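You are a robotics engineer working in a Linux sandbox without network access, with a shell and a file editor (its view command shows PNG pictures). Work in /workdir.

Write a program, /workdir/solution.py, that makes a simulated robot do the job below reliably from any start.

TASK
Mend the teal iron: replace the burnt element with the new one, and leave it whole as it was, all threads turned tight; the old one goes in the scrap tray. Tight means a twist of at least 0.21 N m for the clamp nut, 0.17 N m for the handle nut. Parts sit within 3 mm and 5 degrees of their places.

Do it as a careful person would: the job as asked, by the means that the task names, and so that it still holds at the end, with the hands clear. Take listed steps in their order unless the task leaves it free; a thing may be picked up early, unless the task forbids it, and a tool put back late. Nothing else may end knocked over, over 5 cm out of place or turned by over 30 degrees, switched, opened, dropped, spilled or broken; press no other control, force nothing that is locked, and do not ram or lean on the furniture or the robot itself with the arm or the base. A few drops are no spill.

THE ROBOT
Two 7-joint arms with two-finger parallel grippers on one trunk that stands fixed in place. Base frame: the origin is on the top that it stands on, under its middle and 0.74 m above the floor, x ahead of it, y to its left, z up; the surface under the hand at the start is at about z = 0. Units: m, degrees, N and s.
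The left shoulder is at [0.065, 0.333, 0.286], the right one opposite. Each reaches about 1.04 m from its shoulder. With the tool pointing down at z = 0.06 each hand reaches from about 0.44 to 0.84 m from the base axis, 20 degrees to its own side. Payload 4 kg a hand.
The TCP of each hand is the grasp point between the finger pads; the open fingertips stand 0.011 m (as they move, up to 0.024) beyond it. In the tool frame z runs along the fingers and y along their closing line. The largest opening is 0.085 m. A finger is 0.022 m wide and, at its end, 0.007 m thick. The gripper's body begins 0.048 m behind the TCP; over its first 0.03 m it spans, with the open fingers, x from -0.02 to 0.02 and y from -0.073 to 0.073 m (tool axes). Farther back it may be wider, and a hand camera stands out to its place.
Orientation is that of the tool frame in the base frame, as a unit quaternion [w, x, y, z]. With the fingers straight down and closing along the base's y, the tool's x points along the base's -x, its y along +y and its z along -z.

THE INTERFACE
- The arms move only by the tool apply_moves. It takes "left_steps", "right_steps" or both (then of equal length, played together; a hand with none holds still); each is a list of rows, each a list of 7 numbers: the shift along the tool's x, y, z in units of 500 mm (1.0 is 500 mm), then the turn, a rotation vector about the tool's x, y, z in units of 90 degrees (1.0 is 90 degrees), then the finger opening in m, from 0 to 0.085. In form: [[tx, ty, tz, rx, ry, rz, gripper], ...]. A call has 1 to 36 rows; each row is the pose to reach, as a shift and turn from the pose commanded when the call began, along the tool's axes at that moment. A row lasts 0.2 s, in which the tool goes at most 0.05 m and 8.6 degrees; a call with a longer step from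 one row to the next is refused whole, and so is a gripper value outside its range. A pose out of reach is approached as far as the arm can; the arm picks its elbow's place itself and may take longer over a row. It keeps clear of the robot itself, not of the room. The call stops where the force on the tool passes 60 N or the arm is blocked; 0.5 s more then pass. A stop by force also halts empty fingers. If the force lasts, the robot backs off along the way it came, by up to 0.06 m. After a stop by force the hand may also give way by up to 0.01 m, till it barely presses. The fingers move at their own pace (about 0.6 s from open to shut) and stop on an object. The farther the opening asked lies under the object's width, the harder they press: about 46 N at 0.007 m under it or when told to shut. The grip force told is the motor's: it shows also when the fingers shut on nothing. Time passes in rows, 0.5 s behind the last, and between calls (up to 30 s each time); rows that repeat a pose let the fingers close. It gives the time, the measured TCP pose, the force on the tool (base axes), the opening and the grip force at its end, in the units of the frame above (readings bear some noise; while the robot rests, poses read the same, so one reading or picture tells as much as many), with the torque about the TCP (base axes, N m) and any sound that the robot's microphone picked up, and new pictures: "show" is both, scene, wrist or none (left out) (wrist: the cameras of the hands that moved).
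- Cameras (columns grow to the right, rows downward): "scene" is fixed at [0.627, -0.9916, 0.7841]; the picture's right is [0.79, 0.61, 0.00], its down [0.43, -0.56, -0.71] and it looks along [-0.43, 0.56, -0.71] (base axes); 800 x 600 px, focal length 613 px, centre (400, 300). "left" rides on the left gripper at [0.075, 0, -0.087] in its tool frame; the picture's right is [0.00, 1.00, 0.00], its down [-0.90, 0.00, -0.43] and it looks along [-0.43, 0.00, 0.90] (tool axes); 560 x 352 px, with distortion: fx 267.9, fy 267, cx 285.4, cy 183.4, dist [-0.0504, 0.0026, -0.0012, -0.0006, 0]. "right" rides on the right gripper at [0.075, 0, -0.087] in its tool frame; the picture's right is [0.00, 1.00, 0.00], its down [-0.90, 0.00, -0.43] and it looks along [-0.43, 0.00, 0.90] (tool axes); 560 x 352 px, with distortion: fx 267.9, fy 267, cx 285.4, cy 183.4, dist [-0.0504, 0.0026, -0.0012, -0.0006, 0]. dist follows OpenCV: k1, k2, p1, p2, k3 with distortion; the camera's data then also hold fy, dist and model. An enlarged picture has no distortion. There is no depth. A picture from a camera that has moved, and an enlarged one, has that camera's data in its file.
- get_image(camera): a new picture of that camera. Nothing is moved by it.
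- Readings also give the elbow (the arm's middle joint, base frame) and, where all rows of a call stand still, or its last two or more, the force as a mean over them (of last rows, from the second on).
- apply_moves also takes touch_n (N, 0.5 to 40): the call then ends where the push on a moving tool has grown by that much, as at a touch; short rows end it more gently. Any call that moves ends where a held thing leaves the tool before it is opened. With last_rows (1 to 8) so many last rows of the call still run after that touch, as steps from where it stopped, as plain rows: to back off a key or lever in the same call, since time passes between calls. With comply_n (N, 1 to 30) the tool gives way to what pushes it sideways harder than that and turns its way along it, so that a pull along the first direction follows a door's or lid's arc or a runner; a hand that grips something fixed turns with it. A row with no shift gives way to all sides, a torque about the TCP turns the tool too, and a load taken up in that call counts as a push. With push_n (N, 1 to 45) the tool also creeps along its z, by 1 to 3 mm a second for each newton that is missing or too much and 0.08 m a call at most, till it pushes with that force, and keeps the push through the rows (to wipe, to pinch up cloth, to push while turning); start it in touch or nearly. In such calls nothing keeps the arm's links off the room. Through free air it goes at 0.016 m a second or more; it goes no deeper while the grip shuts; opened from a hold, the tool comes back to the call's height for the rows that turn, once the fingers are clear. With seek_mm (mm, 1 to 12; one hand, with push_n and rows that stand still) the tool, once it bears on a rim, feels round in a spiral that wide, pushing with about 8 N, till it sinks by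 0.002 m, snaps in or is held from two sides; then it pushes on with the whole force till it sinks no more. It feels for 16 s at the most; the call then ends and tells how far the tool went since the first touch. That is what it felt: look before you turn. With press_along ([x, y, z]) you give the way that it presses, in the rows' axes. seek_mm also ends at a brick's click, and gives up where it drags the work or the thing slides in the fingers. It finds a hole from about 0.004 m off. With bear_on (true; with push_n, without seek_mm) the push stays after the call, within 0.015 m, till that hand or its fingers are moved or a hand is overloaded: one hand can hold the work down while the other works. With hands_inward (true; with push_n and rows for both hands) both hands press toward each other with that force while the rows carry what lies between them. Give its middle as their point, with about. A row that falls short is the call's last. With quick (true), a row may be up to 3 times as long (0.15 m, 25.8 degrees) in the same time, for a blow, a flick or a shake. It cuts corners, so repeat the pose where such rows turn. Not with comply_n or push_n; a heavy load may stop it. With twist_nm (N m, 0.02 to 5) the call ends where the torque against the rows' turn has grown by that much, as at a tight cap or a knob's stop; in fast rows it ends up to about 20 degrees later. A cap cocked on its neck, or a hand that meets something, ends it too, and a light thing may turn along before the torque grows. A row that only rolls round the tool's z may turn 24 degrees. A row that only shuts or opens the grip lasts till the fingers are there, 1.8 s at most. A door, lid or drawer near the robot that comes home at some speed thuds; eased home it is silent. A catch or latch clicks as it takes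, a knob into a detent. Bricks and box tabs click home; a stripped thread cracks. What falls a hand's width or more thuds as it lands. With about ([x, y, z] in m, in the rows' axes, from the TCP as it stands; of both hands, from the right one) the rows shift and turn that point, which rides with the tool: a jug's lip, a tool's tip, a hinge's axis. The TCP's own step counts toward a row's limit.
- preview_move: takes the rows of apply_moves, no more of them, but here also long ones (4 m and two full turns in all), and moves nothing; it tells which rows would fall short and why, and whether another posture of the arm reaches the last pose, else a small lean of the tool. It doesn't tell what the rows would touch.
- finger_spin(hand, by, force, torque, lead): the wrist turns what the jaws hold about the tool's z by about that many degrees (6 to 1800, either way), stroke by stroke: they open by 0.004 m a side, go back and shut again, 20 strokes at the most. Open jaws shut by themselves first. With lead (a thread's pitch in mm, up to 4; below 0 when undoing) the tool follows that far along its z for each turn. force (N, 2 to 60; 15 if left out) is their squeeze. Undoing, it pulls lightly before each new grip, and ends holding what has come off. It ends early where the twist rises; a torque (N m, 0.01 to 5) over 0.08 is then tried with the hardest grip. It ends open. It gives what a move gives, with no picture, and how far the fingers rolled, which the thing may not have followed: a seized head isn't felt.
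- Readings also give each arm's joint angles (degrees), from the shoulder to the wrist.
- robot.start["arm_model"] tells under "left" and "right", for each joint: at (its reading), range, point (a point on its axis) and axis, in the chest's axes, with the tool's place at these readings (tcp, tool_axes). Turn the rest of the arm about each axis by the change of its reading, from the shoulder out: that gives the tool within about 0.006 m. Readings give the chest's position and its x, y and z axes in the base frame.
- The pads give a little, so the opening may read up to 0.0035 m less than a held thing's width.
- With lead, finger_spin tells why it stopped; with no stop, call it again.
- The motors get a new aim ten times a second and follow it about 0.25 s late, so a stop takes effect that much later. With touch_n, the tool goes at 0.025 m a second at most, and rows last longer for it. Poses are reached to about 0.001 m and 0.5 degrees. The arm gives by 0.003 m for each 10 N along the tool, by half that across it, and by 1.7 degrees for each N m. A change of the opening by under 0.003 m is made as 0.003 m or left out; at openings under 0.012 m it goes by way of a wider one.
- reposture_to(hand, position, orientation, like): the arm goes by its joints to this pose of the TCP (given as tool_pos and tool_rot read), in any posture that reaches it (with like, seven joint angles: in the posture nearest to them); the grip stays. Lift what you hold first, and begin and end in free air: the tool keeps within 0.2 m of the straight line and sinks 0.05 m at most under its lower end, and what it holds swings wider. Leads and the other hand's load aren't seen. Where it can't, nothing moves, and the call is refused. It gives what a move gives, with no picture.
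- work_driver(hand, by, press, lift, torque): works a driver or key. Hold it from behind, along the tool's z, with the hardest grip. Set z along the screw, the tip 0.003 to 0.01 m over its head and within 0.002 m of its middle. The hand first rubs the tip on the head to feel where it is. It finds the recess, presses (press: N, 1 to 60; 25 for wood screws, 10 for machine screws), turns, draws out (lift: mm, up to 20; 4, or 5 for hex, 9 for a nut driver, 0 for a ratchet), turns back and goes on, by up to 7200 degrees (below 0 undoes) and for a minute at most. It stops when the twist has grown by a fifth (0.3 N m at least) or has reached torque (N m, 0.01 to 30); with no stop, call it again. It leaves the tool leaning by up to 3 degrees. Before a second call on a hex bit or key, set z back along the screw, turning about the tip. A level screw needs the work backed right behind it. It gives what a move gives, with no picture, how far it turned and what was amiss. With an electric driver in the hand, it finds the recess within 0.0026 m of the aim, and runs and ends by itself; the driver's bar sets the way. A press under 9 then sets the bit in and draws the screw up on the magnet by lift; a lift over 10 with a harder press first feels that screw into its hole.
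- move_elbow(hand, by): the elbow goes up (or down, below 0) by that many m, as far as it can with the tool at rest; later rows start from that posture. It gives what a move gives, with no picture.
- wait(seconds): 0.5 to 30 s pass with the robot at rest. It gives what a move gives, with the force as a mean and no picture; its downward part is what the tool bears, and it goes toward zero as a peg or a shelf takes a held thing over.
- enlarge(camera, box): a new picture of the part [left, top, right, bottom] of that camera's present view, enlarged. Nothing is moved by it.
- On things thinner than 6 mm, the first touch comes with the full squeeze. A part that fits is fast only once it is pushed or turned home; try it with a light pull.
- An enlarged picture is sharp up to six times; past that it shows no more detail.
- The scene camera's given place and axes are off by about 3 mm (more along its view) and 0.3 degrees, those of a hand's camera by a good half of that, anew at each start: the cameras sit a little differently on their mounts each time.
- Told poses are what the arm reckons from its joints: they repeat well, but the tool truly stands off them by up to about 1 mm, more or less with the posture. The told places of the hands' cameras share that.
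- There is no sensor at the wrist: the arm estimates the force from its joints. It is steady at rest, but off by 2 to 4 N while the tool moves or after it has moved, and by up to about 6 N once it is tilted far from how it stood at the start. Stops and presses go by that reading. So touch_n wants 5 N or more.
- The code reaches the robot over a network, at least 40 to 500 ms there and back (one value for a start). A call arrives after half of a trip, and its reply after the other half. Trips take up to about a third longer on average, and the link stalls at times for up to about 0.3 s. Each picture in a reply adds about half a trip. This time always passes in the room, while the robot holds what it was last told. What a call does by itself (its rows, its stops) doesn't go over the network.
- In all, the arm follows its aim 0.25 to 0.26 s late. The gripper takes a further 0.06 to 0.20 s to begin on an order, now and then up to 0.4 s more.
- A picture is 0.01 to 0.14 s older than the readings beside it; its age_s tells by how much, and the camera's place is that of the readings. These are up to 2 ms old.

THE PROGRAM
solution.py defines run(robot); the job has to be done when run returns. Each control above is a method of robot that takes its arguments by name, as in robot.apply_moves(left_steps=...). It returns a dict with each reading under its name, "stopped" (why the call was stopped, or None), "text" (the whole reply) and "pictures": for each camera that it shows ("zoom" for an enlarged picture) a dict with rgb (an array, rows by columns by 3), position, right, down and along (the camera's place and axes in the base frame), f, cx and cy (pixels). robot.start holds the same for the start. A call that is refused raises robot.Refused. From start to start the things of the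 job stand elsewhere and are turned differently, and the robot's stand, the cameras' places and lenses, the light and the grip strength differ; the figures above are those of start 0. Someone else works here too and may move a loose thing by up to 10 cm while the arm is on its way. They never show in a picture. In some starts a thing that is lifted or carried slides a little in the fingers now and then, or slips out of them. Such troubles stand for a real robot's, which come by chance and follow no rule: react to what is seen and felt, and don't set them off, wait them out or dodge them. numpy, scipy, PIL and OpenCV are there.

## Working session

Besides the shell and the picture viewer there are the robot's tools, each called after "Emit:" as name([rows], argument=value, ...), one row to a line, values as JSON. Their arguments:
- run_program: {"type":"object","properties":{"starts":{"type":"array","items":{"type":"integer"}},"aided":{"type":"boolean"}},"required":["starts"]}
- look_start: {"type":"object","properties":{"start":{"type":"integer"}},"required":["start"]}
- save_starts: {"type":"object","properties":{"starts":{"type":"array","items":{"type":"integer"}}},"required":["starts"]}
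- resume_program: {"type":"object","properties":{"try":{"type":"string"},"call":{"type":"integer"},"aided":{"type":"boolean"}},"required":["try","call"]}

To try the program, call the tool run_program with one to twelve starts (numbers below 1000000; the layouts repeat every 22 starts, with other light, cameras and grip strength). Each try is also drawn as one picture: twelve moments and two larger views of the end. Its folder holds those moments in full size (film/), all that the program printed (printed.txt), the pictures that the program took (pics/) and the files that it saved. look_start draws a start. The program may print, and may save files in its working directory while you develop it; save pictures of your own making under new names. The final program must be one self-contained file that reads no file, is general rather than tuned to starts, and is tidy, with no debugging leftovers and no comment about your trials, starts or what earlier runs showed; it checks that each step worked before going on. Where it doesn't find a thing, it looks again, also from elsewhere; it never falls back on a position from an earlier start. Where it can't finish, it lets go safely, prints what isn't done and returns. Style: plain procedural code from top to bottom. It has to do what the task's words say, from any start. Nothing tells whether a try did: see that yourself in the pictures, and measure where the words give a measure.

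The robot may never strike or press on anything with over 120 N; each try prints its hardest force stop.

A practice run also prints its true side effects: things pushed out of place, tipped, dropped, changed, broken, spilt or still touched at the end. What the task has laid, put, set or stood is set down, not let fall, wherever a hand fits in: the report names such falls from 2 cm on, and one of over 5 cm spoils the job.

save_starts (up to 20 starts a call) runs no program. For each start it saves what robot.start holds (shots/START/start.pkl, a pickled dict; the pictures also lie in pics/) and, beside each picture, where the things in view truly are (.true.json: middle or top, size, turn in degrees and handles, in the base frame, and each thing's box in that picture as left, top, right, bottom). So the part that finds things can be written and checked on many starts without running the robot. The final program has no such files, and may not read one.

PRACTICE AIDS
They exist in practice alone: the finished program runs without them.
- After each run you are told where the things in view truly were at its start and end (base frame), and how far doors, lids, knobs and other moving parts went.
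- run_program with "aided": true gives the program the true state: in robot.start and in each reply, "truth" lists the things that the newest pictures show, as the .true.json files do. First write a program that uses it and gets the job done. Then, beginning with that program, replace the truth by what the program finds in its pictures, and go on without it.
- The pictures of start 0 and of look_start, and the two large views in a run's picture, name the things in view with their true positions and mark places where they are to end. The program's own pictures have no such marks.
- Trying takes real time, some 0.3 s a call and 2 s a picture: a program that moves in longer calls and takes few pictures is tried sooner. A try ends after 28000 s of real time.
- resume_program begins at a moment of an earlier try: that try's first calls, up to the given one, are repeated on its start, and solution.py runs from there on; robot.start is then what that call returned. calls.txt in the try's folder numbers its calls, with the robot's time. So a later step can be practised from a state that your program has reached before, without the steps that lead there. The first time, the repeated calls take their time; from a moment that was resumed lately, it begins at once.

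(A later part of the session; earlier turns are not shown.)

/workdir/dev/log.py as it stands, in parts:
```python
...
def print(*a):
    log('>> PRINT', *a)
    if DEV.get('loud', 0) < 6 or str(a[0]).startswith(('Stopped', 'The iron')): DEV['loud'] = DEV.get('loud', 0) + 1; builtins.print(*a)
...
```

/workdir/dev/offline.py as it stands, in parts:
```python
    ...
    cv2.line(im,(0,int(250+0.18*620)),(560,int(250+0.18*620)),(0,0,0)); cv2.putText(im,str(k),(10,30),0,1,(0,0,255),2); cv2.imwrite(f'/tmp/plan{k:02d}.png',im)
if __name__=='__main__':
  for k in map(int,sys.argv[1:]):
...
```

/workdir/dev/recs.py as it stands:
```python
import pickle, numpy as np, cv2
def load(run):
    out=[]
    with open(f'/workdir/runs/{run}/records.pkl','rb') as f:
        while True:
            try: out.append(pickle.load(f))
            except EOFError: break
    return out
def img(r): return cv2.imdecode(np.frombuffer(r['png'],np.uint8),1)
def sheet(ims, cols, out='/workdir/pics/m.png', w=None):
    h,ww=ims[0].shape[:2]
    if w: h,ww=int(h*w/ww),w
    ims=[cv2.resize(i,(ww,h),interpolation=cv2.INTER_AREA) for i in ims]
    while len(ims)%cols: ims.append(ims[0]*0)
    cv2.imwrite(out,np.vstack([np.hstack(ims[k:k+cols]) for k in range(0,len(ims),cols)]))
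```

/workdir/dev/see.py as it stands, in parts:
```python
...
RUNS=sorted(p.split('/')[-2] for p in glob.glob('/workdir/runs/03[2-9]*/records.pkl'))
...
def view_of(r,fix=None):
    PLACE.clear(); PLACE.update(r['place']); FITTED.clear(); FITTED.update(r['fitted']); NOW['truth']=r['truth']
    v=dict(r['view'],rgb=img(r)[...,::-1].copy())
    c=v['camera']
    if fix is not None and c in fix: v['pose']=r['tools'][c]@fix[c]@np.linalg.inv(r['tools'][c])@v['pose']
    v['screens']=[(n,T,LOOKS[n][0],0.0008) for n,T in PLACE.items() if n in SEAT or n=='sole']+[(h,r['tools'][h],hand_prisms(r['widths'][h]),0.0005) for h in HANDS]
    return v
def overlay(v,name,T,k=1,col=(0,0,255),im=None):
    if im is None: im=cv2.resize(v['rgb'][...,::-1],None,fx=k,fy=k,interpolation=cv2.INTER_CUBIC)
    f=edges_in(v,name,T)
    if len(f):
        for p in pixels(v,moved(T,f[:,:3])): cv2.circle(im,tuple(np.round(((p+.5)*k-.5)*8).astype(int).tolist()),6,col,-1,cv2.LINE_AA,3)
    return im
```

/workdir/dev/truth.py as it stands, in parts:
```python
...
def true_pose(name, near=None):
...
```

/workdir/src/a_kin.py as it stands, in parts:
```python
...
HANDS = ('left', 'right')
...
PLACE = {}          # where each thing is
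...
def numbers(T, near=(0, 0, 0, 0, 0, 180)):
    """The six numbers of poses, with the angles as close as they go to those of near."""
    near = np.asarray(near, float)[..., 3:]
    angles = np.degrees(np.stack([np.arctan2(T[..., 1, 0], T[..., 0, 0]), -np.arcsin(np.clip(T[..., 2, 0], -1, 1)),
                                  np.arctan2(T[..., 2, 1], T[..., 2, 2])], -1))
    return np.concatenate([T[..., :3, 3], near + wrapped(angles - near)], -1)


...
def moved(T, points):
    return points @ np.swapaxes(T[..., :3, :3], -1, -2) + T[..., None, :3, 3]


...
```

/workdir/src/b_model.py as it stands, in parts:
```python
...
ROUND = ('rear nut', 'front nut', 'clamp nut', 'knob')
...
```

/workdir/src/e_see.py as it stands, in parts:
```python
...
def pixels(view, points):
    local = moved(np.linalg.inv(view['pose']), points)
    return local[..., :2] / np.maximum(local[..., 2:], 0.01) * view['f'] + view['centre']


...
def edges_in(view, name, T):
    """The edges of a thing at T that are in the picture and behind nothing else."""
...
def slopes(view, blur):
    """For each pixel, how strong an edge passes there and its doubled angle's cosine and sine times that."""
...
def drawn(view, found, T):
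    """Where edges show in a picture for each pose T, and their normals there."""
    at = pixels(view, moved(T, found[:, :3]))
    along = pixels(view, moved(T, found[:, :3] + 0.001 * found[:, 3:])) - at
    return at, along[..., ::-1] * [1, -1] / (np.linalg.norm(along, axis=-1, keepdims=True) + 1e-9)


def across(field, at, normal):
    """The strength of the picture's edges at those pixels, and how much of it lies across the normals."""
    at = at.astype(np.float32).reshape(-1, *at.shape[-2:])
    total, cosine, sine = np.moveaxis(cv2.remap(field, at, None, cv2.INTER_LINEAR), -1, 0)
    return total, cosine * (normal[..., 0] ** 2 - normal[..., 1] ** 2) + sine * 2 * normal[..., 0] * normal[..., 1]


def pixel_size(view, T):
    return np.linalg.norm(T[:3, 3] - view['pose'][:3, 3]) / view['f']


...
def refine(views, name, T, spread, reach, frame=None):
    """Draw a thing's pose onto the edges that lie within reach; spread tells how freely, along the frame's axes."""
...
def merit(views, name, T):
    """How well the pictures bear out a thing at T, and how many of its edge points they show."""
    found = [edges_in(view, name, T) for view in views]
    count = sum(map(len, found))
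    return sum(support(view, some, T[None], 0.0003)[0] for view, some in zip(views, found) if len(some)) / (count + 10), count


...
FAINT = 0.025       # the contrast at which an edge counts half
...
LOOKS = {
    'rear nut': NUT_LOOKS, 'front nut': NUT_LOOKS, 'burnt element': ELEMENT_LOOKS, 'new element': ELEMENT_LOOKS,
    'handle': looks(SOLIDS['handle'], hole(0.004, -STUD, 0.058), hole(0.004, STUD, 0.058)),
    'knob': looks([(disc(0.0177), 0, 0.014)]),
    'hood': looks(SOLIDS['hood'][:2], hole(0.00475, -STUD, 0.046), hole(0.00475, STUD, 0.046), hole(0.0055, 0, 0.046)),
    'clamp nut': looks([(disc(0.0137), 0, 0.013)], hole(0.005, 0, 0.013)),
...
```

View /workdir/pics/m.png

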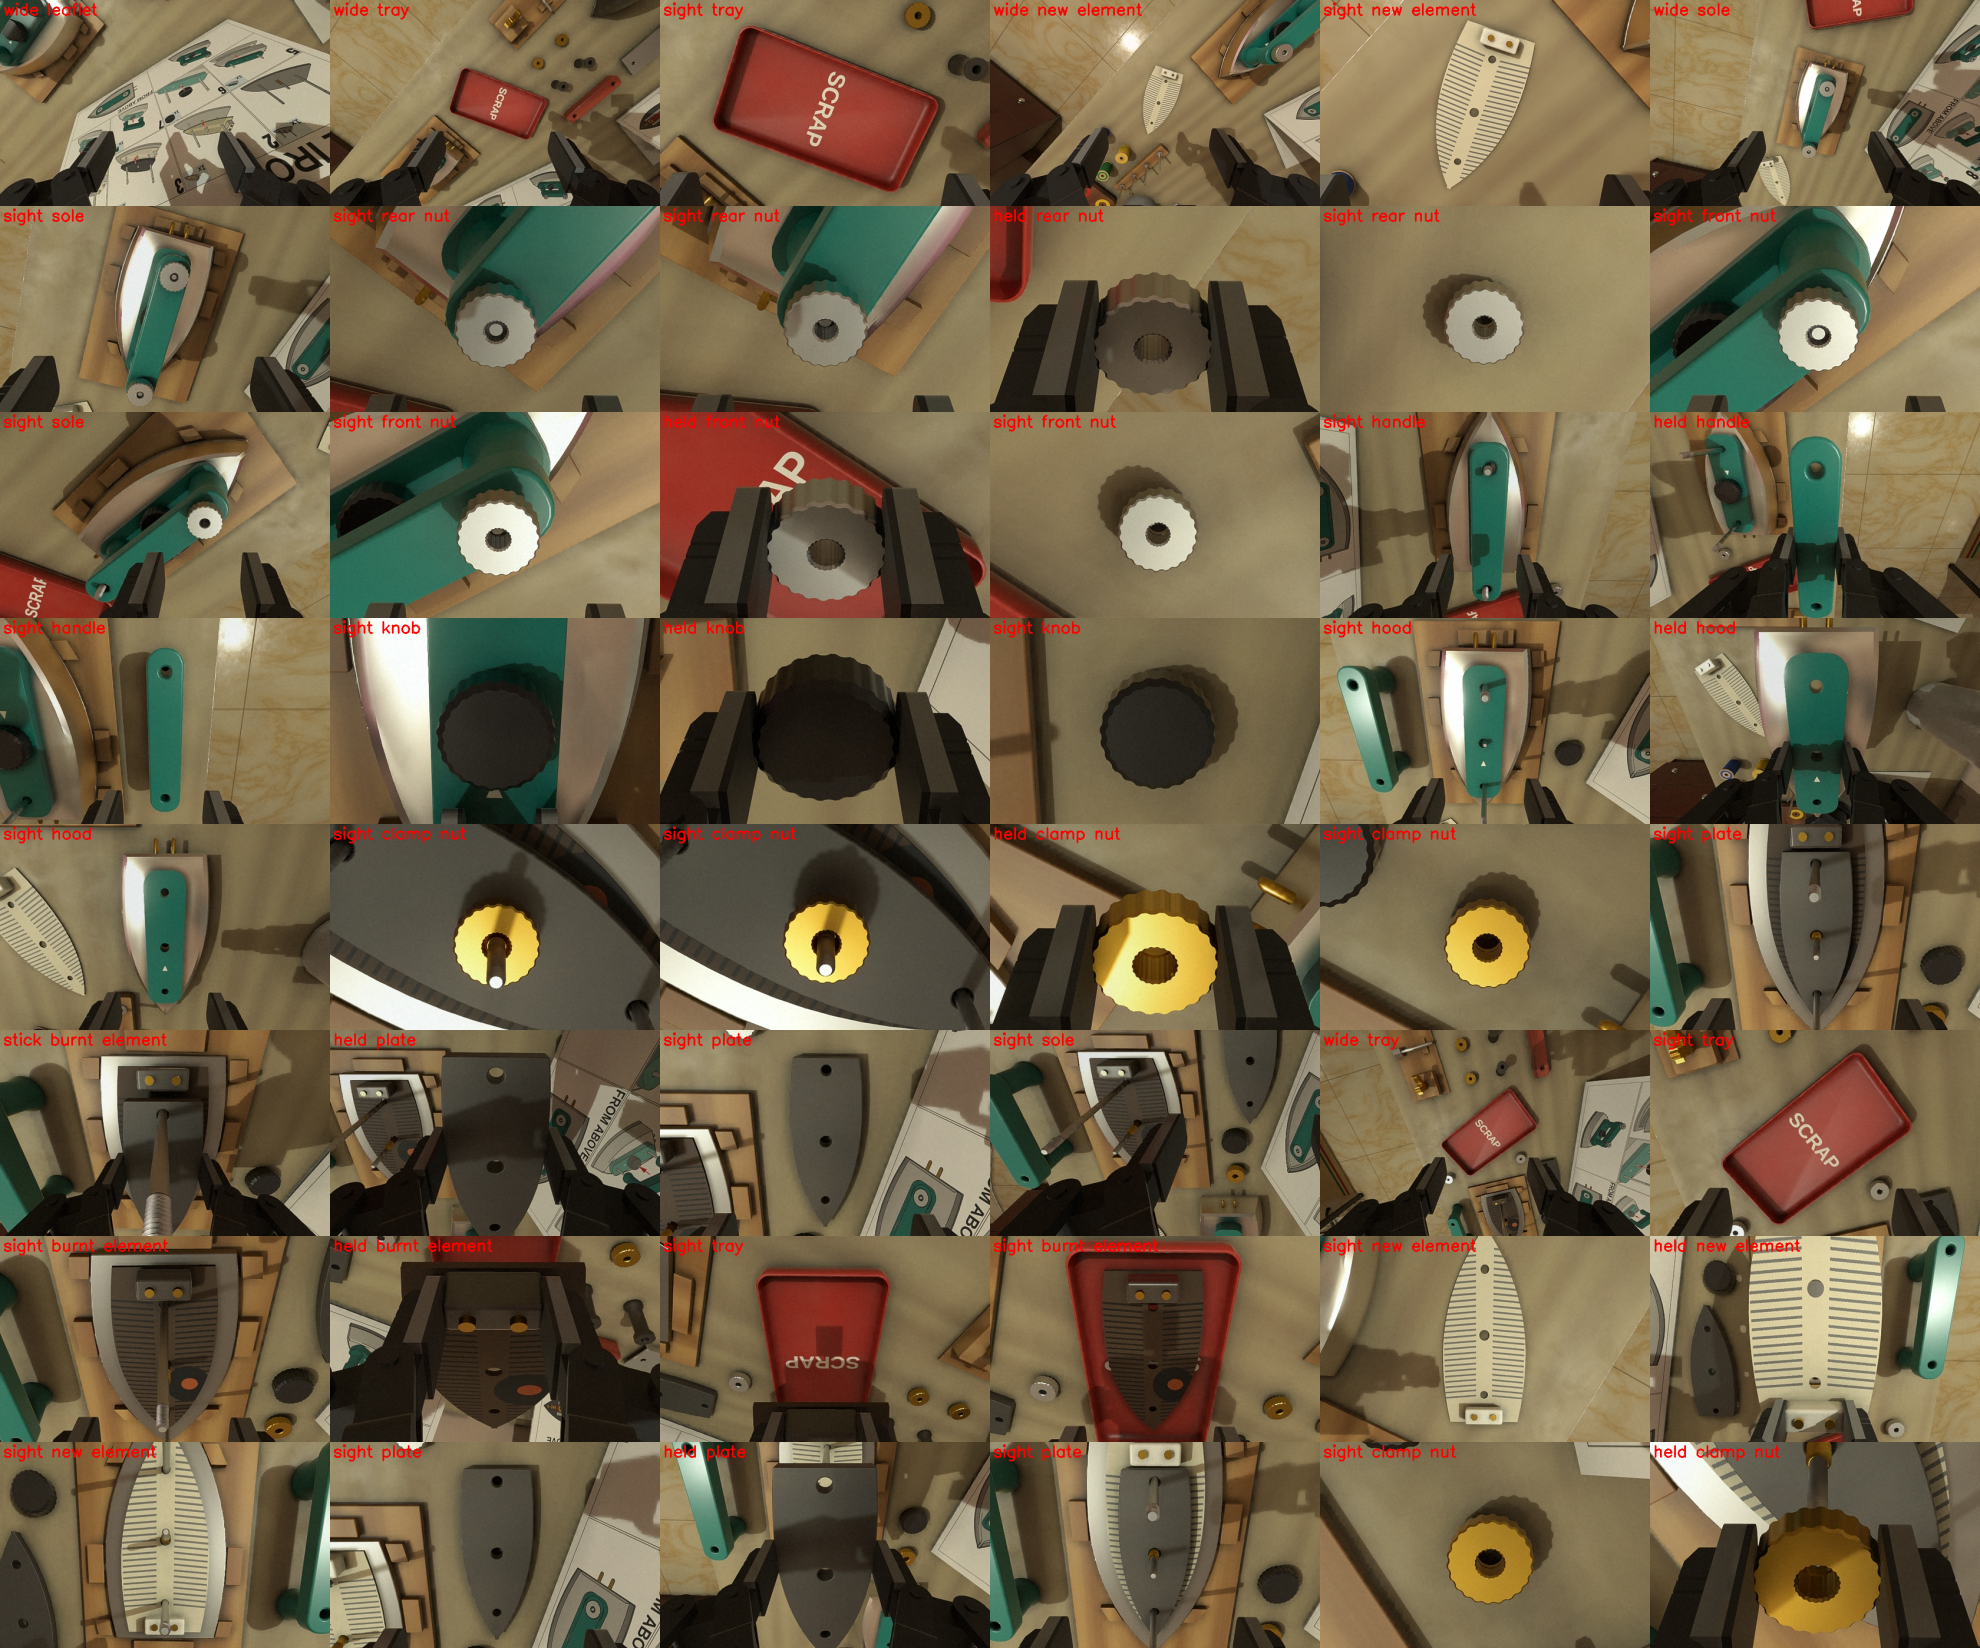

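```bash
cd /workdir && for r in runs/028* runs/029* runs/03*; do echo "== $r"; grep -h -E ">> (PRINT|MOVED|TUMBLED|NO VIEW)" $r/log.txt | cut -c1-170 | head -8; grep -h ">> held" $r/log.txt | awk '{print}' | python -c "
import sys,re
for l in sys.stdin:
    m=re.search(r'\[(.*)\]',l); v=[float(x) for x in m.group(1).split()]
    if max(map(abs,v))>2.2: print('   ',l.strip()[3:])
"; done 2>&1 | head -150; cat /tmp/o1.txt | tail -15
```

```text
== runs/028_start0
>> PRINT the burnt element stuck to the plate
>> PRINT the new element does not go home
>> PRINT The iron is mended.
== runs/028_start12
>> PRINT the knob does not come up
>> PRINT the burnt element stuck to the plate
>> PRINT the burnt element stuck to the plate
>> PRINT the burnt element stuck to the plate
>> PRINT the burnt element stuck to the plate
>> PRINT the burnt element stuck to the plate
>> PRINT the burnt element stuck to the plate
>> PRINT the burnt element stuck to the plate
    held knob slide [-0.7  0.8 -6.2] tilt 1 yaw 7 w 0.0357
== runs/028_start4
>> PRINT the burnt element stuck to the plate
>> PRINT the burnt element stuck to the plate
>> PRINT the burnt element stuck to the plate
>> PRINT the right hand lost its hold
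>> PRINT The iron is mended.
== runs/029_start4
== runs/030_start4
== runs/031_start4
== runs/032_start12
>> PRINT the right hand was stopped: stopped in row 4 (right hand): the held thing left the tool; the commanded pose is now the measured one
>> PRINT Stopped, as the knob has slipped out of the fingers. Not done: take the knob off; take the hood off; take the clamp nut off; take the plate off; scrap the burnt 
== runs/032_start3
>> PRINT the handle has slipped out of the fingers
>> TUMBLED handle {'name': 'iron handle', 'centre': [0.388, -0.328, 0.018], 'size': [0.148, 0.029, 0.058], 'yaw': 135.0, 'tilt': 81, 'foot_top_z': [0.0, 0.037]}
    if t.get('tilt', 0) > 12: log('>> TUMBLED', name, t); raise SystemError('tumbled ' + name + str(t))
== runs/033_start23
>> PRINT The iron is mended.
== runs/033_start24
>> PRINT the handle has slipped out of the fingers
>> PRINT the knob does not come up
>> PRINT the hood has slipped out of the fingers
>> PRINT the fingers did not close on the knob
>> PRINT Stopped, as no free way for the left arm. Not done: fit the front nut; fit the rear nut.
== runs/033_start25
>> PRINT The iron is mended.
== runs/033_start28
>> NO VIEW sole
>> PRINT the handle has slipped out of the fingers
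>> TUMBLED handle {'name': 'iron handle', 'centre': [0.231, -0.795, 0.015], 'size': [0.148, 0.029, 0.058], 'yaw': 81.0, 'tilt': 90, 'foot_top_z': [0.0, 0.029]}
    if t.get('tilt', 0) > 12: log('>> TUMBLED', name, t); raise SystemError('tumbled ' + name + str(t))
    held burnt element slide [ 1.  -0.7  3.8] tilt 3 yaw 0 w 0.0359
    held new element slide [ 0.5 -0.8  3.2] tilt 2 yaw 0 w 0.0359
    held hood slide [0.5 0.5 3.8] tilt 1 yaw 0 w 0.0421
== runs/033_start30
>> PRINT the burnt element clings to the plate
>> PRINT the new element does not go home
>> PRINT the fingers did not close on the plate
>> PRINT the hood has slipped out of the fingers
>> PRINT Stopped, as no free way for the left arm. Not done: fit the front nut; fit the rear nut.
== runs/033_start31
>> PRINT the new element does not go home
>> PRINT Stopped, as no free way for the left arm. Not done: fit the front nut; fit the rear nut.
== runs/033_start32
>> PRINT the new element has slid in the fingers
>> PRINT the fingers did not close on the new element
>> PRINT The iron is mended.
    held new element slide [-6.3 -0.2  6. ] tilt 2 yaw 0 w 0.0149
    held plate slide [ 0.3 -0.2  3.7] tilt 5 yaw 0 w 0.0581
== runs/033_start34
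>> PRINT Stopped, as no free way for the left arm. Not done: fit the clamp nut; fit the hood; fit the knob; fit the handle; fit the front nut; fit the rear nut.
== runs/033_start35
>> PRINT the hood found no rest where it should
>> PRINT the new element does not go home
>> PRINT Stopped, as no way to bring the plate to the iron. Not done: fit the plate; fit the clamp nut; fit the hood; fit the knob; fit the handle; fit the front nut; fit
    held hood slide [-0.4  0.1  5.6] tilt 1 yaw 0 w 0.042
== runs/033_start40
>> PRINT Stopped, as no free way for the left arm. Not done: fit the clamp nut; fit the hood; fit the knob; fit the handle; fit the front nut; fit the rear nut.
    held hood slide [-1.6 -0.1  5.6] tilt 1 yaw 0 w 0.042
== runs/033_start41
>> PRINT Stopped, as the right arm was stopped: stopped (right hand): the arm was blocked (upper arm on something outside); the commanded pose is now the measured one. No
== runs/033_start43
>> PRINT The iron is mended.
0 20s STAGE new ele:r l42 t42 z0.15b(-0.01,0.15,0) spots 9s <hold l (0.04,-0.02,140) l55 o0> burnt e:r l-18 t-81 z0.15(-0.21,-0.02,-81) new ele:r l12 t0 z0.15
1 20s spots 6s <hold l (0.05,0.00,0) l-45 o0.024> burnt e:r l-18 t114 z0.15(-0.25,0.01,114) new ele:r l12 t-27 z0.15
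2 68s spots 51s <hold r (-0.05,0.00,-180) l-45 o0.024> knob:l l24 t0 z0.15(0.18,0.06,0) burnt e:r l-24 t-61 z0.15(-0.23,-0.02,-61) new ele:r l20 t-70 z0.15
3 20s spots 6s <hold l (0.05,0.00,0) l-45 o0.024> burnt e:r l12 t-80 z0.15(-0.24,-0.03,-80) new ele:r l-18 t-148 z0.15
4 22s spots 7s <hold l (0.05,0.00,0) l-45 o0.024> burnt e:r l-18 t-99 z0.15(-0.26,-0.04,-99) new ele:r l12 t202 z0.15
5 22s spots 7s <hold l (0.05,0.00,0) l-45 o0.024> burnt e:r l-15 t110 z0.15(-0.25,-0.03,110) new ele:r l-18 t-108 z0.15
6 63s NO STAGING spots 41s <hold l (0.04,-0.02,140) l55 o0> burnt e:r l-18 t-78 z0.15(-0.23,0.07,-78) LATE STAGE new ele:l** l-13 t202 z0.04(0.25,-0.07,0) new ele:r l30 t0 z0.15 [clamp r l-0 s80]
7 22s spots 7s <hold l (0.05,0.00,0) l-45 o0.024> burnt e:r l-18 t-96 z0.15(-0.20,0.00,-96) new ele:r l12 t170 z0.15
8 77s STAGE new ele:l l-0 t118 z0.04b(0.21,0.06,80) spots 62s <hold r (-0.05,0.00,-180) l-45 o0.024> knob:l l24 t0 z0.15(0.32,-0.05,0) [clamp l l-0 s80] burnt e:r l-24 t-90 z0.15(-0.22,0.00,-90) new ele:r l24 t-80 z0.15
```

```bash
cd /workdir && cat dev/mounts.py; cat > dev/z.py <<'E'
from see import *
M=pickle.load(open('/tmp/mounts.pkl','rb'))
print({k:numbers(v[0] if isinstance(v,(tuple,list)) else v,(0,)*6)*[1000,1000,1000,1,1,1] for k,v in M.items()})
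E
python dev/z.py; cat shots/0/pics/*scene*.json | head -c 2500; ls shots/0/pics; grep -h -o '"model": "[a-z_]*"' shots/*/pics/*scene.json | sort | uniq -c
```

```text
from see import *
LOOKS['hood']=(SOLIDS['hood'][:2],LOOKS['hood'][1][2:])
out={}
for run in RUNS:
    R=load(run); rows={h:[] for h in HANDS}
    last=None
    for i,r in enumerate(R):
        n=r['name']
        if r['kind']!='sight' or n in('sole','tray') or n==last and n in PITCH: continue
        last=n
        v=view_of(r); T0,t=true_pose(n)
        if T0 is None or t.get('tilt',0)>0: continue
        if n not in FITTED and T0[2,3]>0.002: continue
        T=T0
        for k in range(2): T=refine([v],n,T,np.array([3,3,0,0 if n in ROUND else 2000,0,0])/1000,0.003)
        m,c=merit([v],n,T)
        if m>0.45: rows[v['camera']].append((i,n,T0,T,r['tools'][v['camera']],v['pose'],m))
    for h in HANDS:
        if len(rows[h])<4: continue
        A=[];b=[]
        for i,n,T0,T,tl,cam,m in rows[h]:
            p=moved(T,np.array([[0,0,SOLIDS[n][0][2]]]))[0]; d=p-cam[:3,3]; P=np.c_[np.eye(2),-d[:2]/d[2]]
            q=np.linalg.inv(tl)@np.r_[p,1]-np.linalg.inv(tl)@cam[:,3]
            A.append(P@tl[:3,:3]@np.c_[np.eye(3),np.cross(np.eye(3),q[:3]).T]); b.append((T0-T)[:2,3])
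        A=np.concatenate(A);b=np.concatenate(b); s=np.array([.0017]*3+[.003]*3)
        x=np.linalg.lstsq(np.r_[A*s/0.0005,np.eye(6)],np.r_[b/0.0005,np.zeros(6)],rcond=None)[0]*s
        e=(b-A@x).reshape(-1,2)*1000
        c=(np.linalg.inv(tl)@cam)[:3,3]; F=np.eye(4); F[:3,:3]=Rotation.from_rotvec(x[3:]).as_matrix(); F[:3,3]=c-F[:3,:3]@c+x[:3]
        out[run,h]=F,rows[h]
        print(run[4:],h[0],len(rows[h]),'t',x[:3]*1000,'r',np.degrees(x[3:]),'before %.2f'%(b.std()*1000),'rms',np.sqrt((e**2).mean(0)),'mean',e.mean(0))
pickle.dump(out,open('/tmp/mounts.pkl','wb'))
{('032_start12', 'left'): array([-0.62,  1.34, -0.74,  0.04,  0.32,  0.05]), ('032_start3', 'right'): array([ 0.11,  2.07, -1.06,  0.01,  0.19, -0.07]), ('033_start23', 'right'): array([ 1.19,  0.63,  0.5 , -0.05, -0.08, -0.18]), ('033_start24', 'left'): array([-0.72,  0.45,  1.07, -0.13,  0.09,  0.24]), ('033_start24', 'right'): array([ 1.3 ,  0.85,  1.14, -0.07, -0.2 , -0.03]), ('033_start25', 'right'): array([ 1.14,  2.54, -1.52, -0.03,  0.15,  0.1 ]), ('033_start28', 'right'): array([-1.73, -0.37,  0.38,  0.07,  0.35,  0.07]), ('033_start30', 'left'): array([-0.48, -0.25,  1.06,  0.06,  0.05, -0.05]), ('033_start31', 'left'): array([ 0.6 , -1.59, -0.36, -0.03, -0.14, -0.07]), ('033_start31', 'right'): array([ 0.59, -0.33,  1.18,  0.03, -0.05,  0.  ]), ('033_start32', 'right'): array([ 1.07,  0.41,  1.95, -0.02, -0.15, -0.07]), ('033_start34', 'left'): array([-2.61, -2.15,  4.06,  0.02,  0.17,  0.3 ]), ('033_start34', 'right'): array([ 0.54, -0.14, -1.22, -0.01,  0.17, -0.04]), ('033_start35', 'right'): array([-0.33, -1.67,  2.09,  0.14, -0.09, -0.01]), ('033_start40', 'left'): array([-1.44, -0.37,  1.3 , -0.04,  0.04,  0.01]), ('033_start40', 'right'): array([ 0.22,  0.52,  0.01, -0.04,  0.04, -0.08]),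 ('033_start43', 'right'): array([-0.8 ,  0.31,  1.19, -0.05, -0.19,  0.12])}
{"position": [0.627, -0.9916, 0.7841], "right": [0.7909, 0.612, 0.0], "down": [0.4315, -0.5577, -0.7091], "along": [-0.4339, 0.5608, -0.7052], "f": 612.6, "cx": 400.0, "cy": 300.0, "age_s": 0.073}{"time_s": 0.0, "things": [{"name": "new element", "centre": [0.24, -0.272, 0.012], "size": [0.175, 0.081, 0.023], "yaw": 48.0, "tilt": 0, "foot_top_z": [0.0, 0.023], "box": [421, 277, 518, 312]}, {"name": "iron hood", "centre": [0.15, -0.538, 0.039], "size": [0.22, 0.109, 0.046], "yaw": 90.0, "tilt": 0, "foot_top_z": [0.016, 0.062], "box": [275, 303, 381, 403]}, {"name": "iron handle", "centre": [0.15, -0.542, 0.091], "size": [0.148, 0.029, 0.058], "yaw": 90.0, "tilt": 0, "foot_top_z": [0.062, 0.12], "box": [293, 283, 368, 364]}, {"name": "heat knob", "centre": [0.15, -0.542, 0.069], "size": [0.036, 0.036, 0.014], "yaw": 90.0, "tilt": 0, "foot_top_z": [0.062, 0.076], "box": [323, 321, 345, 342]}, {"name": "handle nut", "centre": [0.15, -0.599, 0.127], "size": [0.025, 0.025, 0.014], "yaw": 90.0, "tilt": 0, "foot_top_z": [0.12, 0.134], "box": [295, 317, 313, 334]}, {"name": "handle nut", "centre": [0.15, -0.485, 0.127], "size": [0.025, 0.025, 0.014], "yaw": 90.0, "tilt": 0, "foot_top_z": [0.12, 0.134], "box": [347, 276, 364, 291]}, {"name": "scrap tray", "top": [0.176, -0.749, 0.004], "size": [0.109, 0.209], "yaw": 99.0}, {"name": "soleplate", "centre": [0.15, -0.531, 0.07], "size": [0.209, 0.112, 0.124], "yaw": 90.0, "tilt": 0, "foot_top_z": [0.008, 0.132], "box": [275, 281, 382, 407]}, {"name": "scrap tray", "centre": [0.176, -0.749, 0.011], "size": [0.115, 0.215, 0.022], "yaw": 99.0, "tilt": 0, "foot_top_z": [0.0, 0.022], "box": [170, 390, 335, 517]}, {"name": "leaflet", "centre": [-0.17, -0.553, 0.133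], "size": [0.42, 0.193, 0.265], "yaw": 99.0, "tilt": 0, "foot_top_z": [0.0, 0.265], "box": [29, 94, 312, 378]}, {"name": "red reel", "centre": [0.25, -0.045, 0.021], "size": [0.032, 0.032, 0.042], "yaw": -90.0, "tilt": 0, "foot_top_z": [0.0, 0.042], "box": [529, 212, 549, 238]}, {"name": "blue reel", "centre": [0.25, -0.12, 0.021], "size": [0.032, 0.032, 0.042], "yaw": -90.0, "tilt": 0, "foot_top_z": [0.0, 0.042], "box": [510, 230, 530, 257]}, {"name": "grip pillar", "centre": [0.07, -0.93, 0.023], "size": [0.022, 0.022, 0.045], "yaw": -90.0, "tilt": 0, "foot_top_z": [0.0, 0.045], "box": [79, 481, 109, 513]}, {"name": "yellow bobbin", "centre": [0.26, 0.025, 0.006], "size": [0.021, 0.021, 0.012], "yaw": -90.0, "tilt": 0, "foot_top_z": [0.0, 0.012], "box": [553, 21000_left.json
000_left.png
000_left.true.json
000_right.json
000_right.png
000_right.true.json
000_scene.json
000_scene.png
000_scene.true.json
```

```bash
cd /workdir && for i in $(seq 0 21); do python - <<E
import json
d=json.load(open('shots/$i/pics/000_scene.json')); print($i,{k:v for k,v in d.items() if k not in('right','down','age_s')})
E
done; cat > dev/z.py <<'E'
from see import *
M=pickle.load(open('/tmp/mounts.pkl','rb'))
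run='033_start25'; rs=load(run); fix={h:M[run,h][0] for h in HANDS if (run,h) in M}
ims=[]
for r in rs:
    if r['kind']=='sight' and r['name'] in('sole','burnt element','plate','hood','handle') and (r['name']=='sole' and len(ims)==0 or r['name'] in r['fitted']) and len(ims)<6:
        v=view_of(r,fix); S=true_pose('sole')[0]
        if S is None: S=PLACE['sole']
        im=overlay(v,'sole',S,1.75); im=overlay(v,'jig',PLACE['jig'],1.75,(0,255,0),im); ims.append(im)
sheet(ims,2)
E
python dev/z.py
```

```text
0 {'position': [0.627, -0.9916, 0.7841], 'along': [-0.4339, 0.5608, -0.7052], 'f': 612.6, 'cx': 400.0, 'cy': 300.0}
1 {'position': [0.4343, 0.7502, 0.8941], 'along': [0.078, -0.7943, -0.6025], 'f': 824.2, 'cx': 400.0, 'cy': 300.0}
2 {'position': [0.6168, -0.3411, 1.3925], 'along': [-0.3329, -0.0153, -0.9428], 'f': 824.2, 'cx': 400.0, 'cy': 300.0}
3 {'position': [1.1944, -0.2247, 0.7557], 'along': [-0.6988, 0.052, -0.7135], 'f': 719.9, 'cx': 400.0, 'cy': 300.0}
4 {'position': [1.244, -0.1879, 0.706], 'along': [-0.7704, 0.0284, -0.637], 'f': 643.3, 'cx': 400.0, 'cy': 300.0}
5 {'position': [1.1885, -0.4323, 0.7206], 'along': [-0.6958, 0.2093, -0.687], 'f': 622.9, 'cx': 400.0, 'cy': 300.0}
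6 {'position': [0.8648, -1.2076, 1.042], 'along': [-0.4675, 0.5709, -0.6749], 'f': 824.2, 'cx': 400.0, 'cy': 300.0}
7 {'position': [1.102, -0.0964, 0.7733], 'along': [-0.6753, -0.0787, -0.7333], 'f': 721.5, 'cx': 400.0, 'cy': 300.0}
8 {'position': [-0.1096, -0.0372, 0.8056], 'along': [0.3612, -0.2663, -0.8937], 'f': 321.1, 'cx': 400.0, 'cy': 300.0}
9 {'position': [-0.1158, -0.0535, 0.8123], 'along': [0.3417, -0.4146, -0.8434], 'f': 375.3, 'cx': 400.0, 'cy': 300.0}
10 {'position': [0.5158, -0.0211, 0.9673], 'along': [-0.3209, -0.4899, -0.8105], 'f': 809.2, 'cx': 400.0, 'cy': 300.0}
11 {'position': [0.4357, 0.4331, 0.6712], 'along': [0.0911, -0.7824, -0.616], 'f': 788.0, 'cx': 400.0, 'cy': 300.0}
12 {'position': [0.5769, -0.2876, 1.3426], 'along': [-0.3171, 0.0302, -0.9479], 'f': 824.2, 'cx': 400.0, 'cy': 300.0}
13 {'position': [0.8831, -0.9467, 0.7237], 'along': [-0.5856, 0.5369, -0.6073], 'f': 666.5, 'cx': 400.0, 'cy': 300.0}
14 {'position': [0.9747, -0.3961, 0.9076], 'along': [-0.4815, 0.1947, -0.8546], 'f': 701.9, 'cx': 400.0, 'cy': 300.0}
15 {'position': [1.0112, -1.053, 1.0852], 'along': [-0.5038, 0.4723, -0.7232], 'f': 824.2, 'cx': 400.0, 'cy': 300.0}
16 {'position': [0.7034, -1.1154, 0.7211], 'along': [-0.4548, 0.6116, -0.6473], 'f': 736.0, 'cx': 400.0, 'cy': 300.0}
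17 {'position': [0.9686, 0.2767, 0.8905], 'along': [-0.5888, -0.5861, -0.5567], 'f': 824.2, 'cx': 400.0, 'cy': 300.0}
18 {'position': [0.5822, 0.8738, 0.4892], 'along': [-0.2916, -0.9156, -0.2768], 'f': 824.2, 'cx': 400.0, 'cy': 300.0}
19 {'position': [0.5878, 0.6394, 0.8847], 'along': [-0.3161, -0.73, -0.6059], 'f': 824.2, 'cx': 400.0, 'cy': 300.0}
20 {'position': [0.7733, -0.8885, 0.3749], 'along': [-0.622, 0.7276, -0.2893], 'f': 686.3, 'cx': 400.0, 'cy': 300.0}
21 {'position': [1.4851, -0.3351, 0.9281], 'along': [-0.7601, 0.1051, -0.6413], 'f': 824.2, 'cx': 400.0, 'cy': 300.0}
```

View /workdir/pics/m.png

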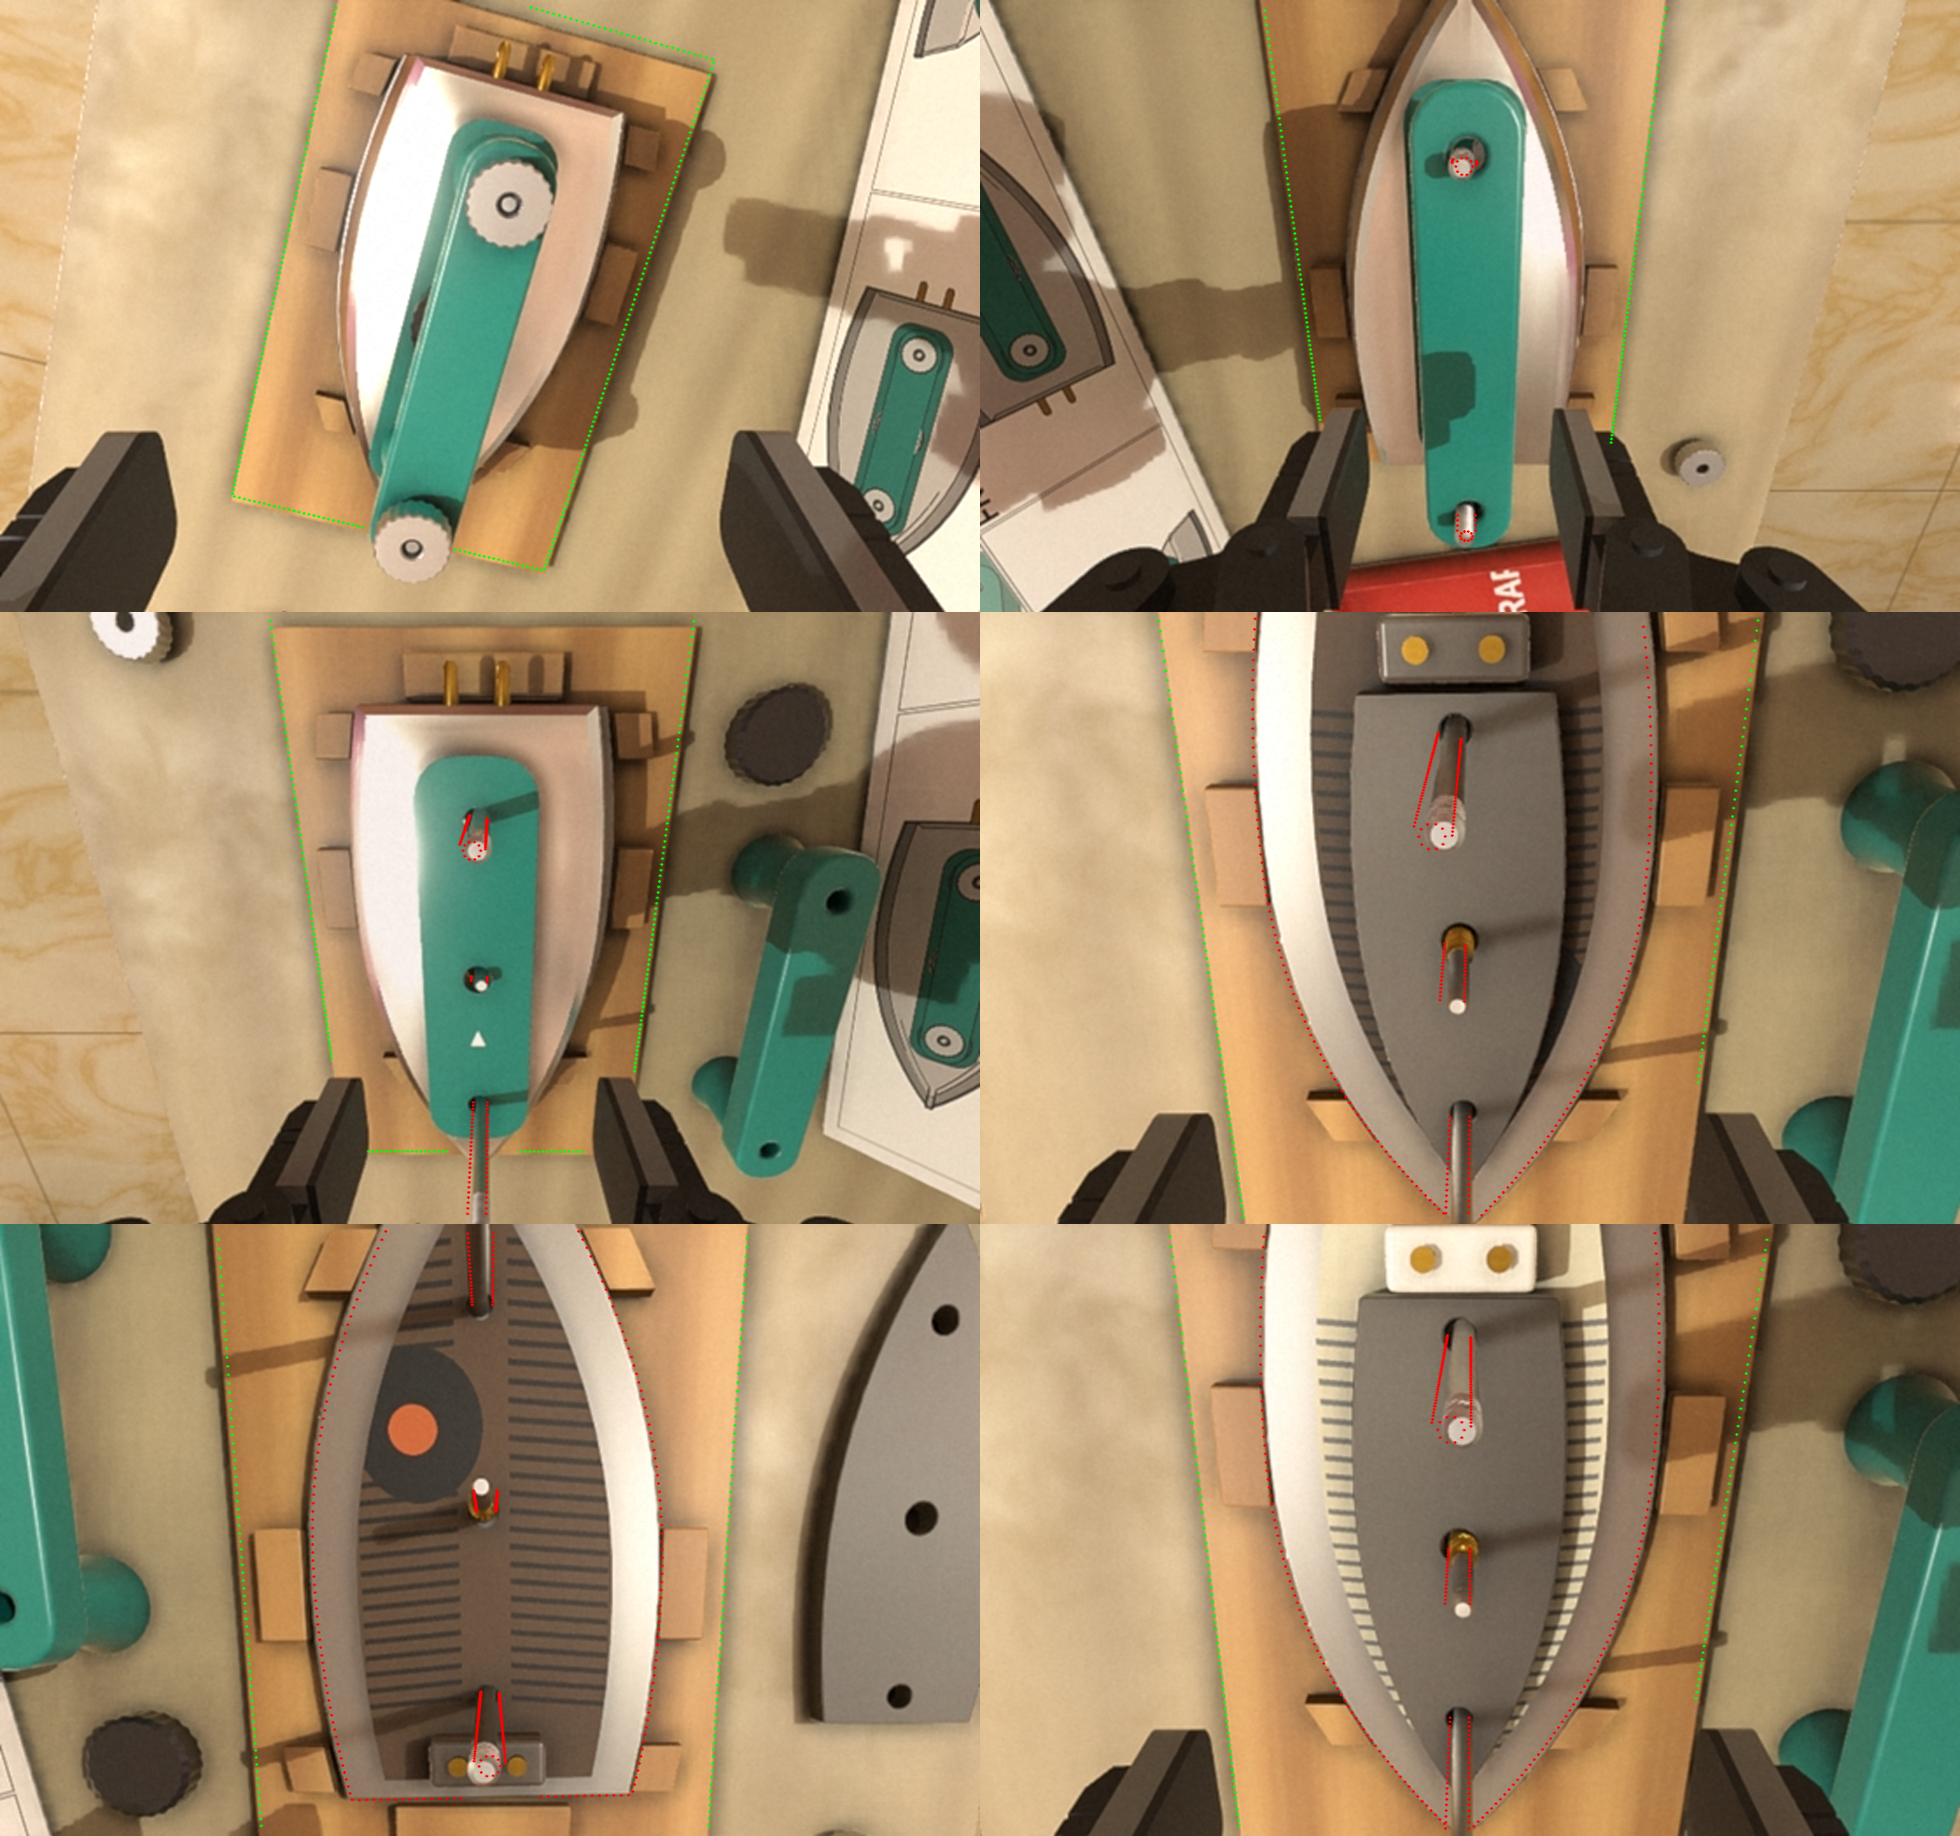

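```bash
cd /workdir && cat > dev/resid.py <<'E'
from see import *
import matplotlib; matplotlib.use('Agg'); import matplotlib.pyplot as plt
M=pickle.load(open('/tmp/mounts.pkl','rb'))
def profile(names,model,fitname=None,kinds=('sight',),runs=RUNS[2:9],cond=lambda r:True,maxn=14):
    out=[];n=0
    for run in runs:
        fix={h:M[run,h][0] for h in HANDS if (run,h) in M}; k=0
        for r in load(run):
            if r['kind'] in kinds and r['name'] in names and cond(r) and k<3 and r['view']['camera'] in fix:
                v=view_of(r,fix); nm=fitname or r['name']
                T=true_pose(nm)[0] if nm!='jig' else PLACE['jig']
                if T is None: continue
                for _ in range(2): T=refine([v],nm,T,np.array([3,3,0,0 if nm in ROUND else 2000,0,0])/1000,0.003)
                if merit([v],nm,T)[0]<0.3: continue
                k+=1
                mn=model or nm
                f=edges_in(v,mn,T)
                if not len(f): continue
                nrm=np.cross(f[:,3:],[0,0,1]); vert=np.linalg.norm(nrm,axis=1)<0.5
                eye=moved(np.linalg.inv(T),v['pose'][None,:3,3])[0]
                off=np.linspace(-0.004,0.004,81)
                f=f[~vert]; nrm=nrm[~vert]
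                at,normal=drawn(v,f,T)
                P=pixels(v,moved(T,(f[:,:3]+off[:,None,None]*nrm).reshape(-1,3))).reshape(81,-1,2)
                tot,ag=across(slopes(v,0.00015/pixel_size(v,T)),P,normal)
                out.append((f,(ag/(tot+FAINT**2)).T))
    return np.concatenate([a for a,b in out]),np.concatenate([b for a,b in out])
def show(ax,f,p,title):
    key=np.round(f[:,:3]*1e4).astype(int); u,idx,inv=np.unique(key,axis=0,return_index=True,return_inverse=True)
    m=np.array([p[inv==k].mean(0) for k in range(len(u))]); ang=np.arctan2(f[idx,4],f[idx,3])
    allm=np.concatenate(LOOKS[title][1]); order=np.argsort(cKDTree(allm[:,:3]).query(f[idx,:3])[1])
    ax.imshow(m[order].T,aspect='auto',extent=(0,len(u),4.05,-4.05),vmin=0,vmax=0.8,cmap='gray'); ax.axhline(0,c='r',lw=.4); ax.set_title(title,fontsize=9,pad=1)
    t=np.linspace(0,len(u)-1,26).astype(int); ax.set_xticks(t); ax.set_xticklabels(['%d\n%d\n%d'%tuple(np.round(f[idx][order][k,:3]*1000)) for k in t],fontsize=7)
if __name__=='__main__':
    jobs={'handle':(['handle'],None,None),'hood':(['hood'],None,None),'plate':(['plate'],None,None),'new element':(['new element'],None,None),'tray':(['tray'],None,None),
      'sole':(['burnt element','plate'],None,'sole'),'jig':(['sole'],None,'jig'),'rear nut':(['rear nut'],None,None),'clamp nut':(['clamp nut'],None,None),'knob':(['knob'],None,None)}
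    jobs={k:jobs[k] for k in sys.argv[1:]}
    fig,axs=plt.subplots(len(jobs),1,figsize=(18,2.9*len(jobs)),squeeze=False)
    for ax,(k,(names,model,fit)) in zip(axs[:,0],jobs.items()):
        cond=(lambda r:r['name'] in r['fitted']) if k=='sole' else (lambda r:len(r['fitted'])==8 and r['n']<60) if k=='jig' else (lambda r:True)
        f,p=profile(names,model,fit,cond=cond); show(ax,f,p,k)
    plt.tight_layout(); plt.savefig('/workdir/pics/m.png',dpi=100)
E
python -c "import matplotlib; print(matplotlib.__version__)"; time python dev/resid.py handle hood plate 'new element' tray sole
```

```text
Traceback (most recent call last):
  File "<string>", line 1, in <module>
    import matplotlib; print(matplotlib.__version__)
    ^^^^^^^^^^^^^^^^^
ModuleNotFoundError: No module named 'matplotlib'
Traceback (most recent call last):
  File "/workdir/dev/resid.py", line 2, in <module>
    import matplotlib; matplotlib.use('Agg'); import matplotlib.pyplot as plt
    ^^^^^^^^^^^^^^^^^
ModuleNotFoundError: No module named 'matplotlib'

real	0m0.672s
user	0m0.647s
sys	0m0.060s
```

```bash
cd /workdir && python - <<'E'
s=open('dev/resid.py').read()
s=s.replace("import matplotlib; matplotlib.use('Agg'); import matplotlib.pyplot as plt\n","")
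a=s.index("    ax.imshow"); b=s.index("if __name__")
s=s[:a]+'''    im=cv2.resize((np.clip(m[order].T/0.8,0,1)*255).astype(np.uint8),(1800,243),interpolation=cv2.INTER_NEAREST); im=cv2.cvtColor(np.r_[im,np.zeros((50,1800),np.uint8)],cv2.COLOR_GRAY2BGR)
    for mm in (-2,-1,0,1,2): im[121+30*mm,::2 if mm==0 else 9]=(0,0,255)
    cv2.putText(im,title,(5,16),0,0.6,(0,255,0),1)
    for k in np.linspace(0,len(u)-1,40).astype(int):
        for j,x in enumerate(f[idx][order][k,:3]): cv2.putText(im,'%d'%round(x*1000),(int(k*1800/len(u))-8,256+j*15),0,0.42,(255,255,255),1)
    ax.append(im)
'''+s[b:]
s=s.replace("    fig,axs=plt.subplots(len(jobs),1,figsize=(18,2.9*len(jobs)),squeeze=False)\n    for ax,(k,(names,model,fit)) in zip(axs[:,0],jobs.items()):","    ax=[]\n    for k,(names,model,fit) in jobs.items():")
s=s.replace("    plt.tight_layout(); plt.savefig('/workdir/pics/m.png',dpi=100)","    cv2.imwrite('/workdir/pics/m.png',np.vstack(ax))")
open('dev/resid.py','w').write(s)
E
time python dev/resid.py handle hood plate 'new element' tray sole
```

```text
real	0m40.256s
user	0m37.993s
sys	0m1.810s
```

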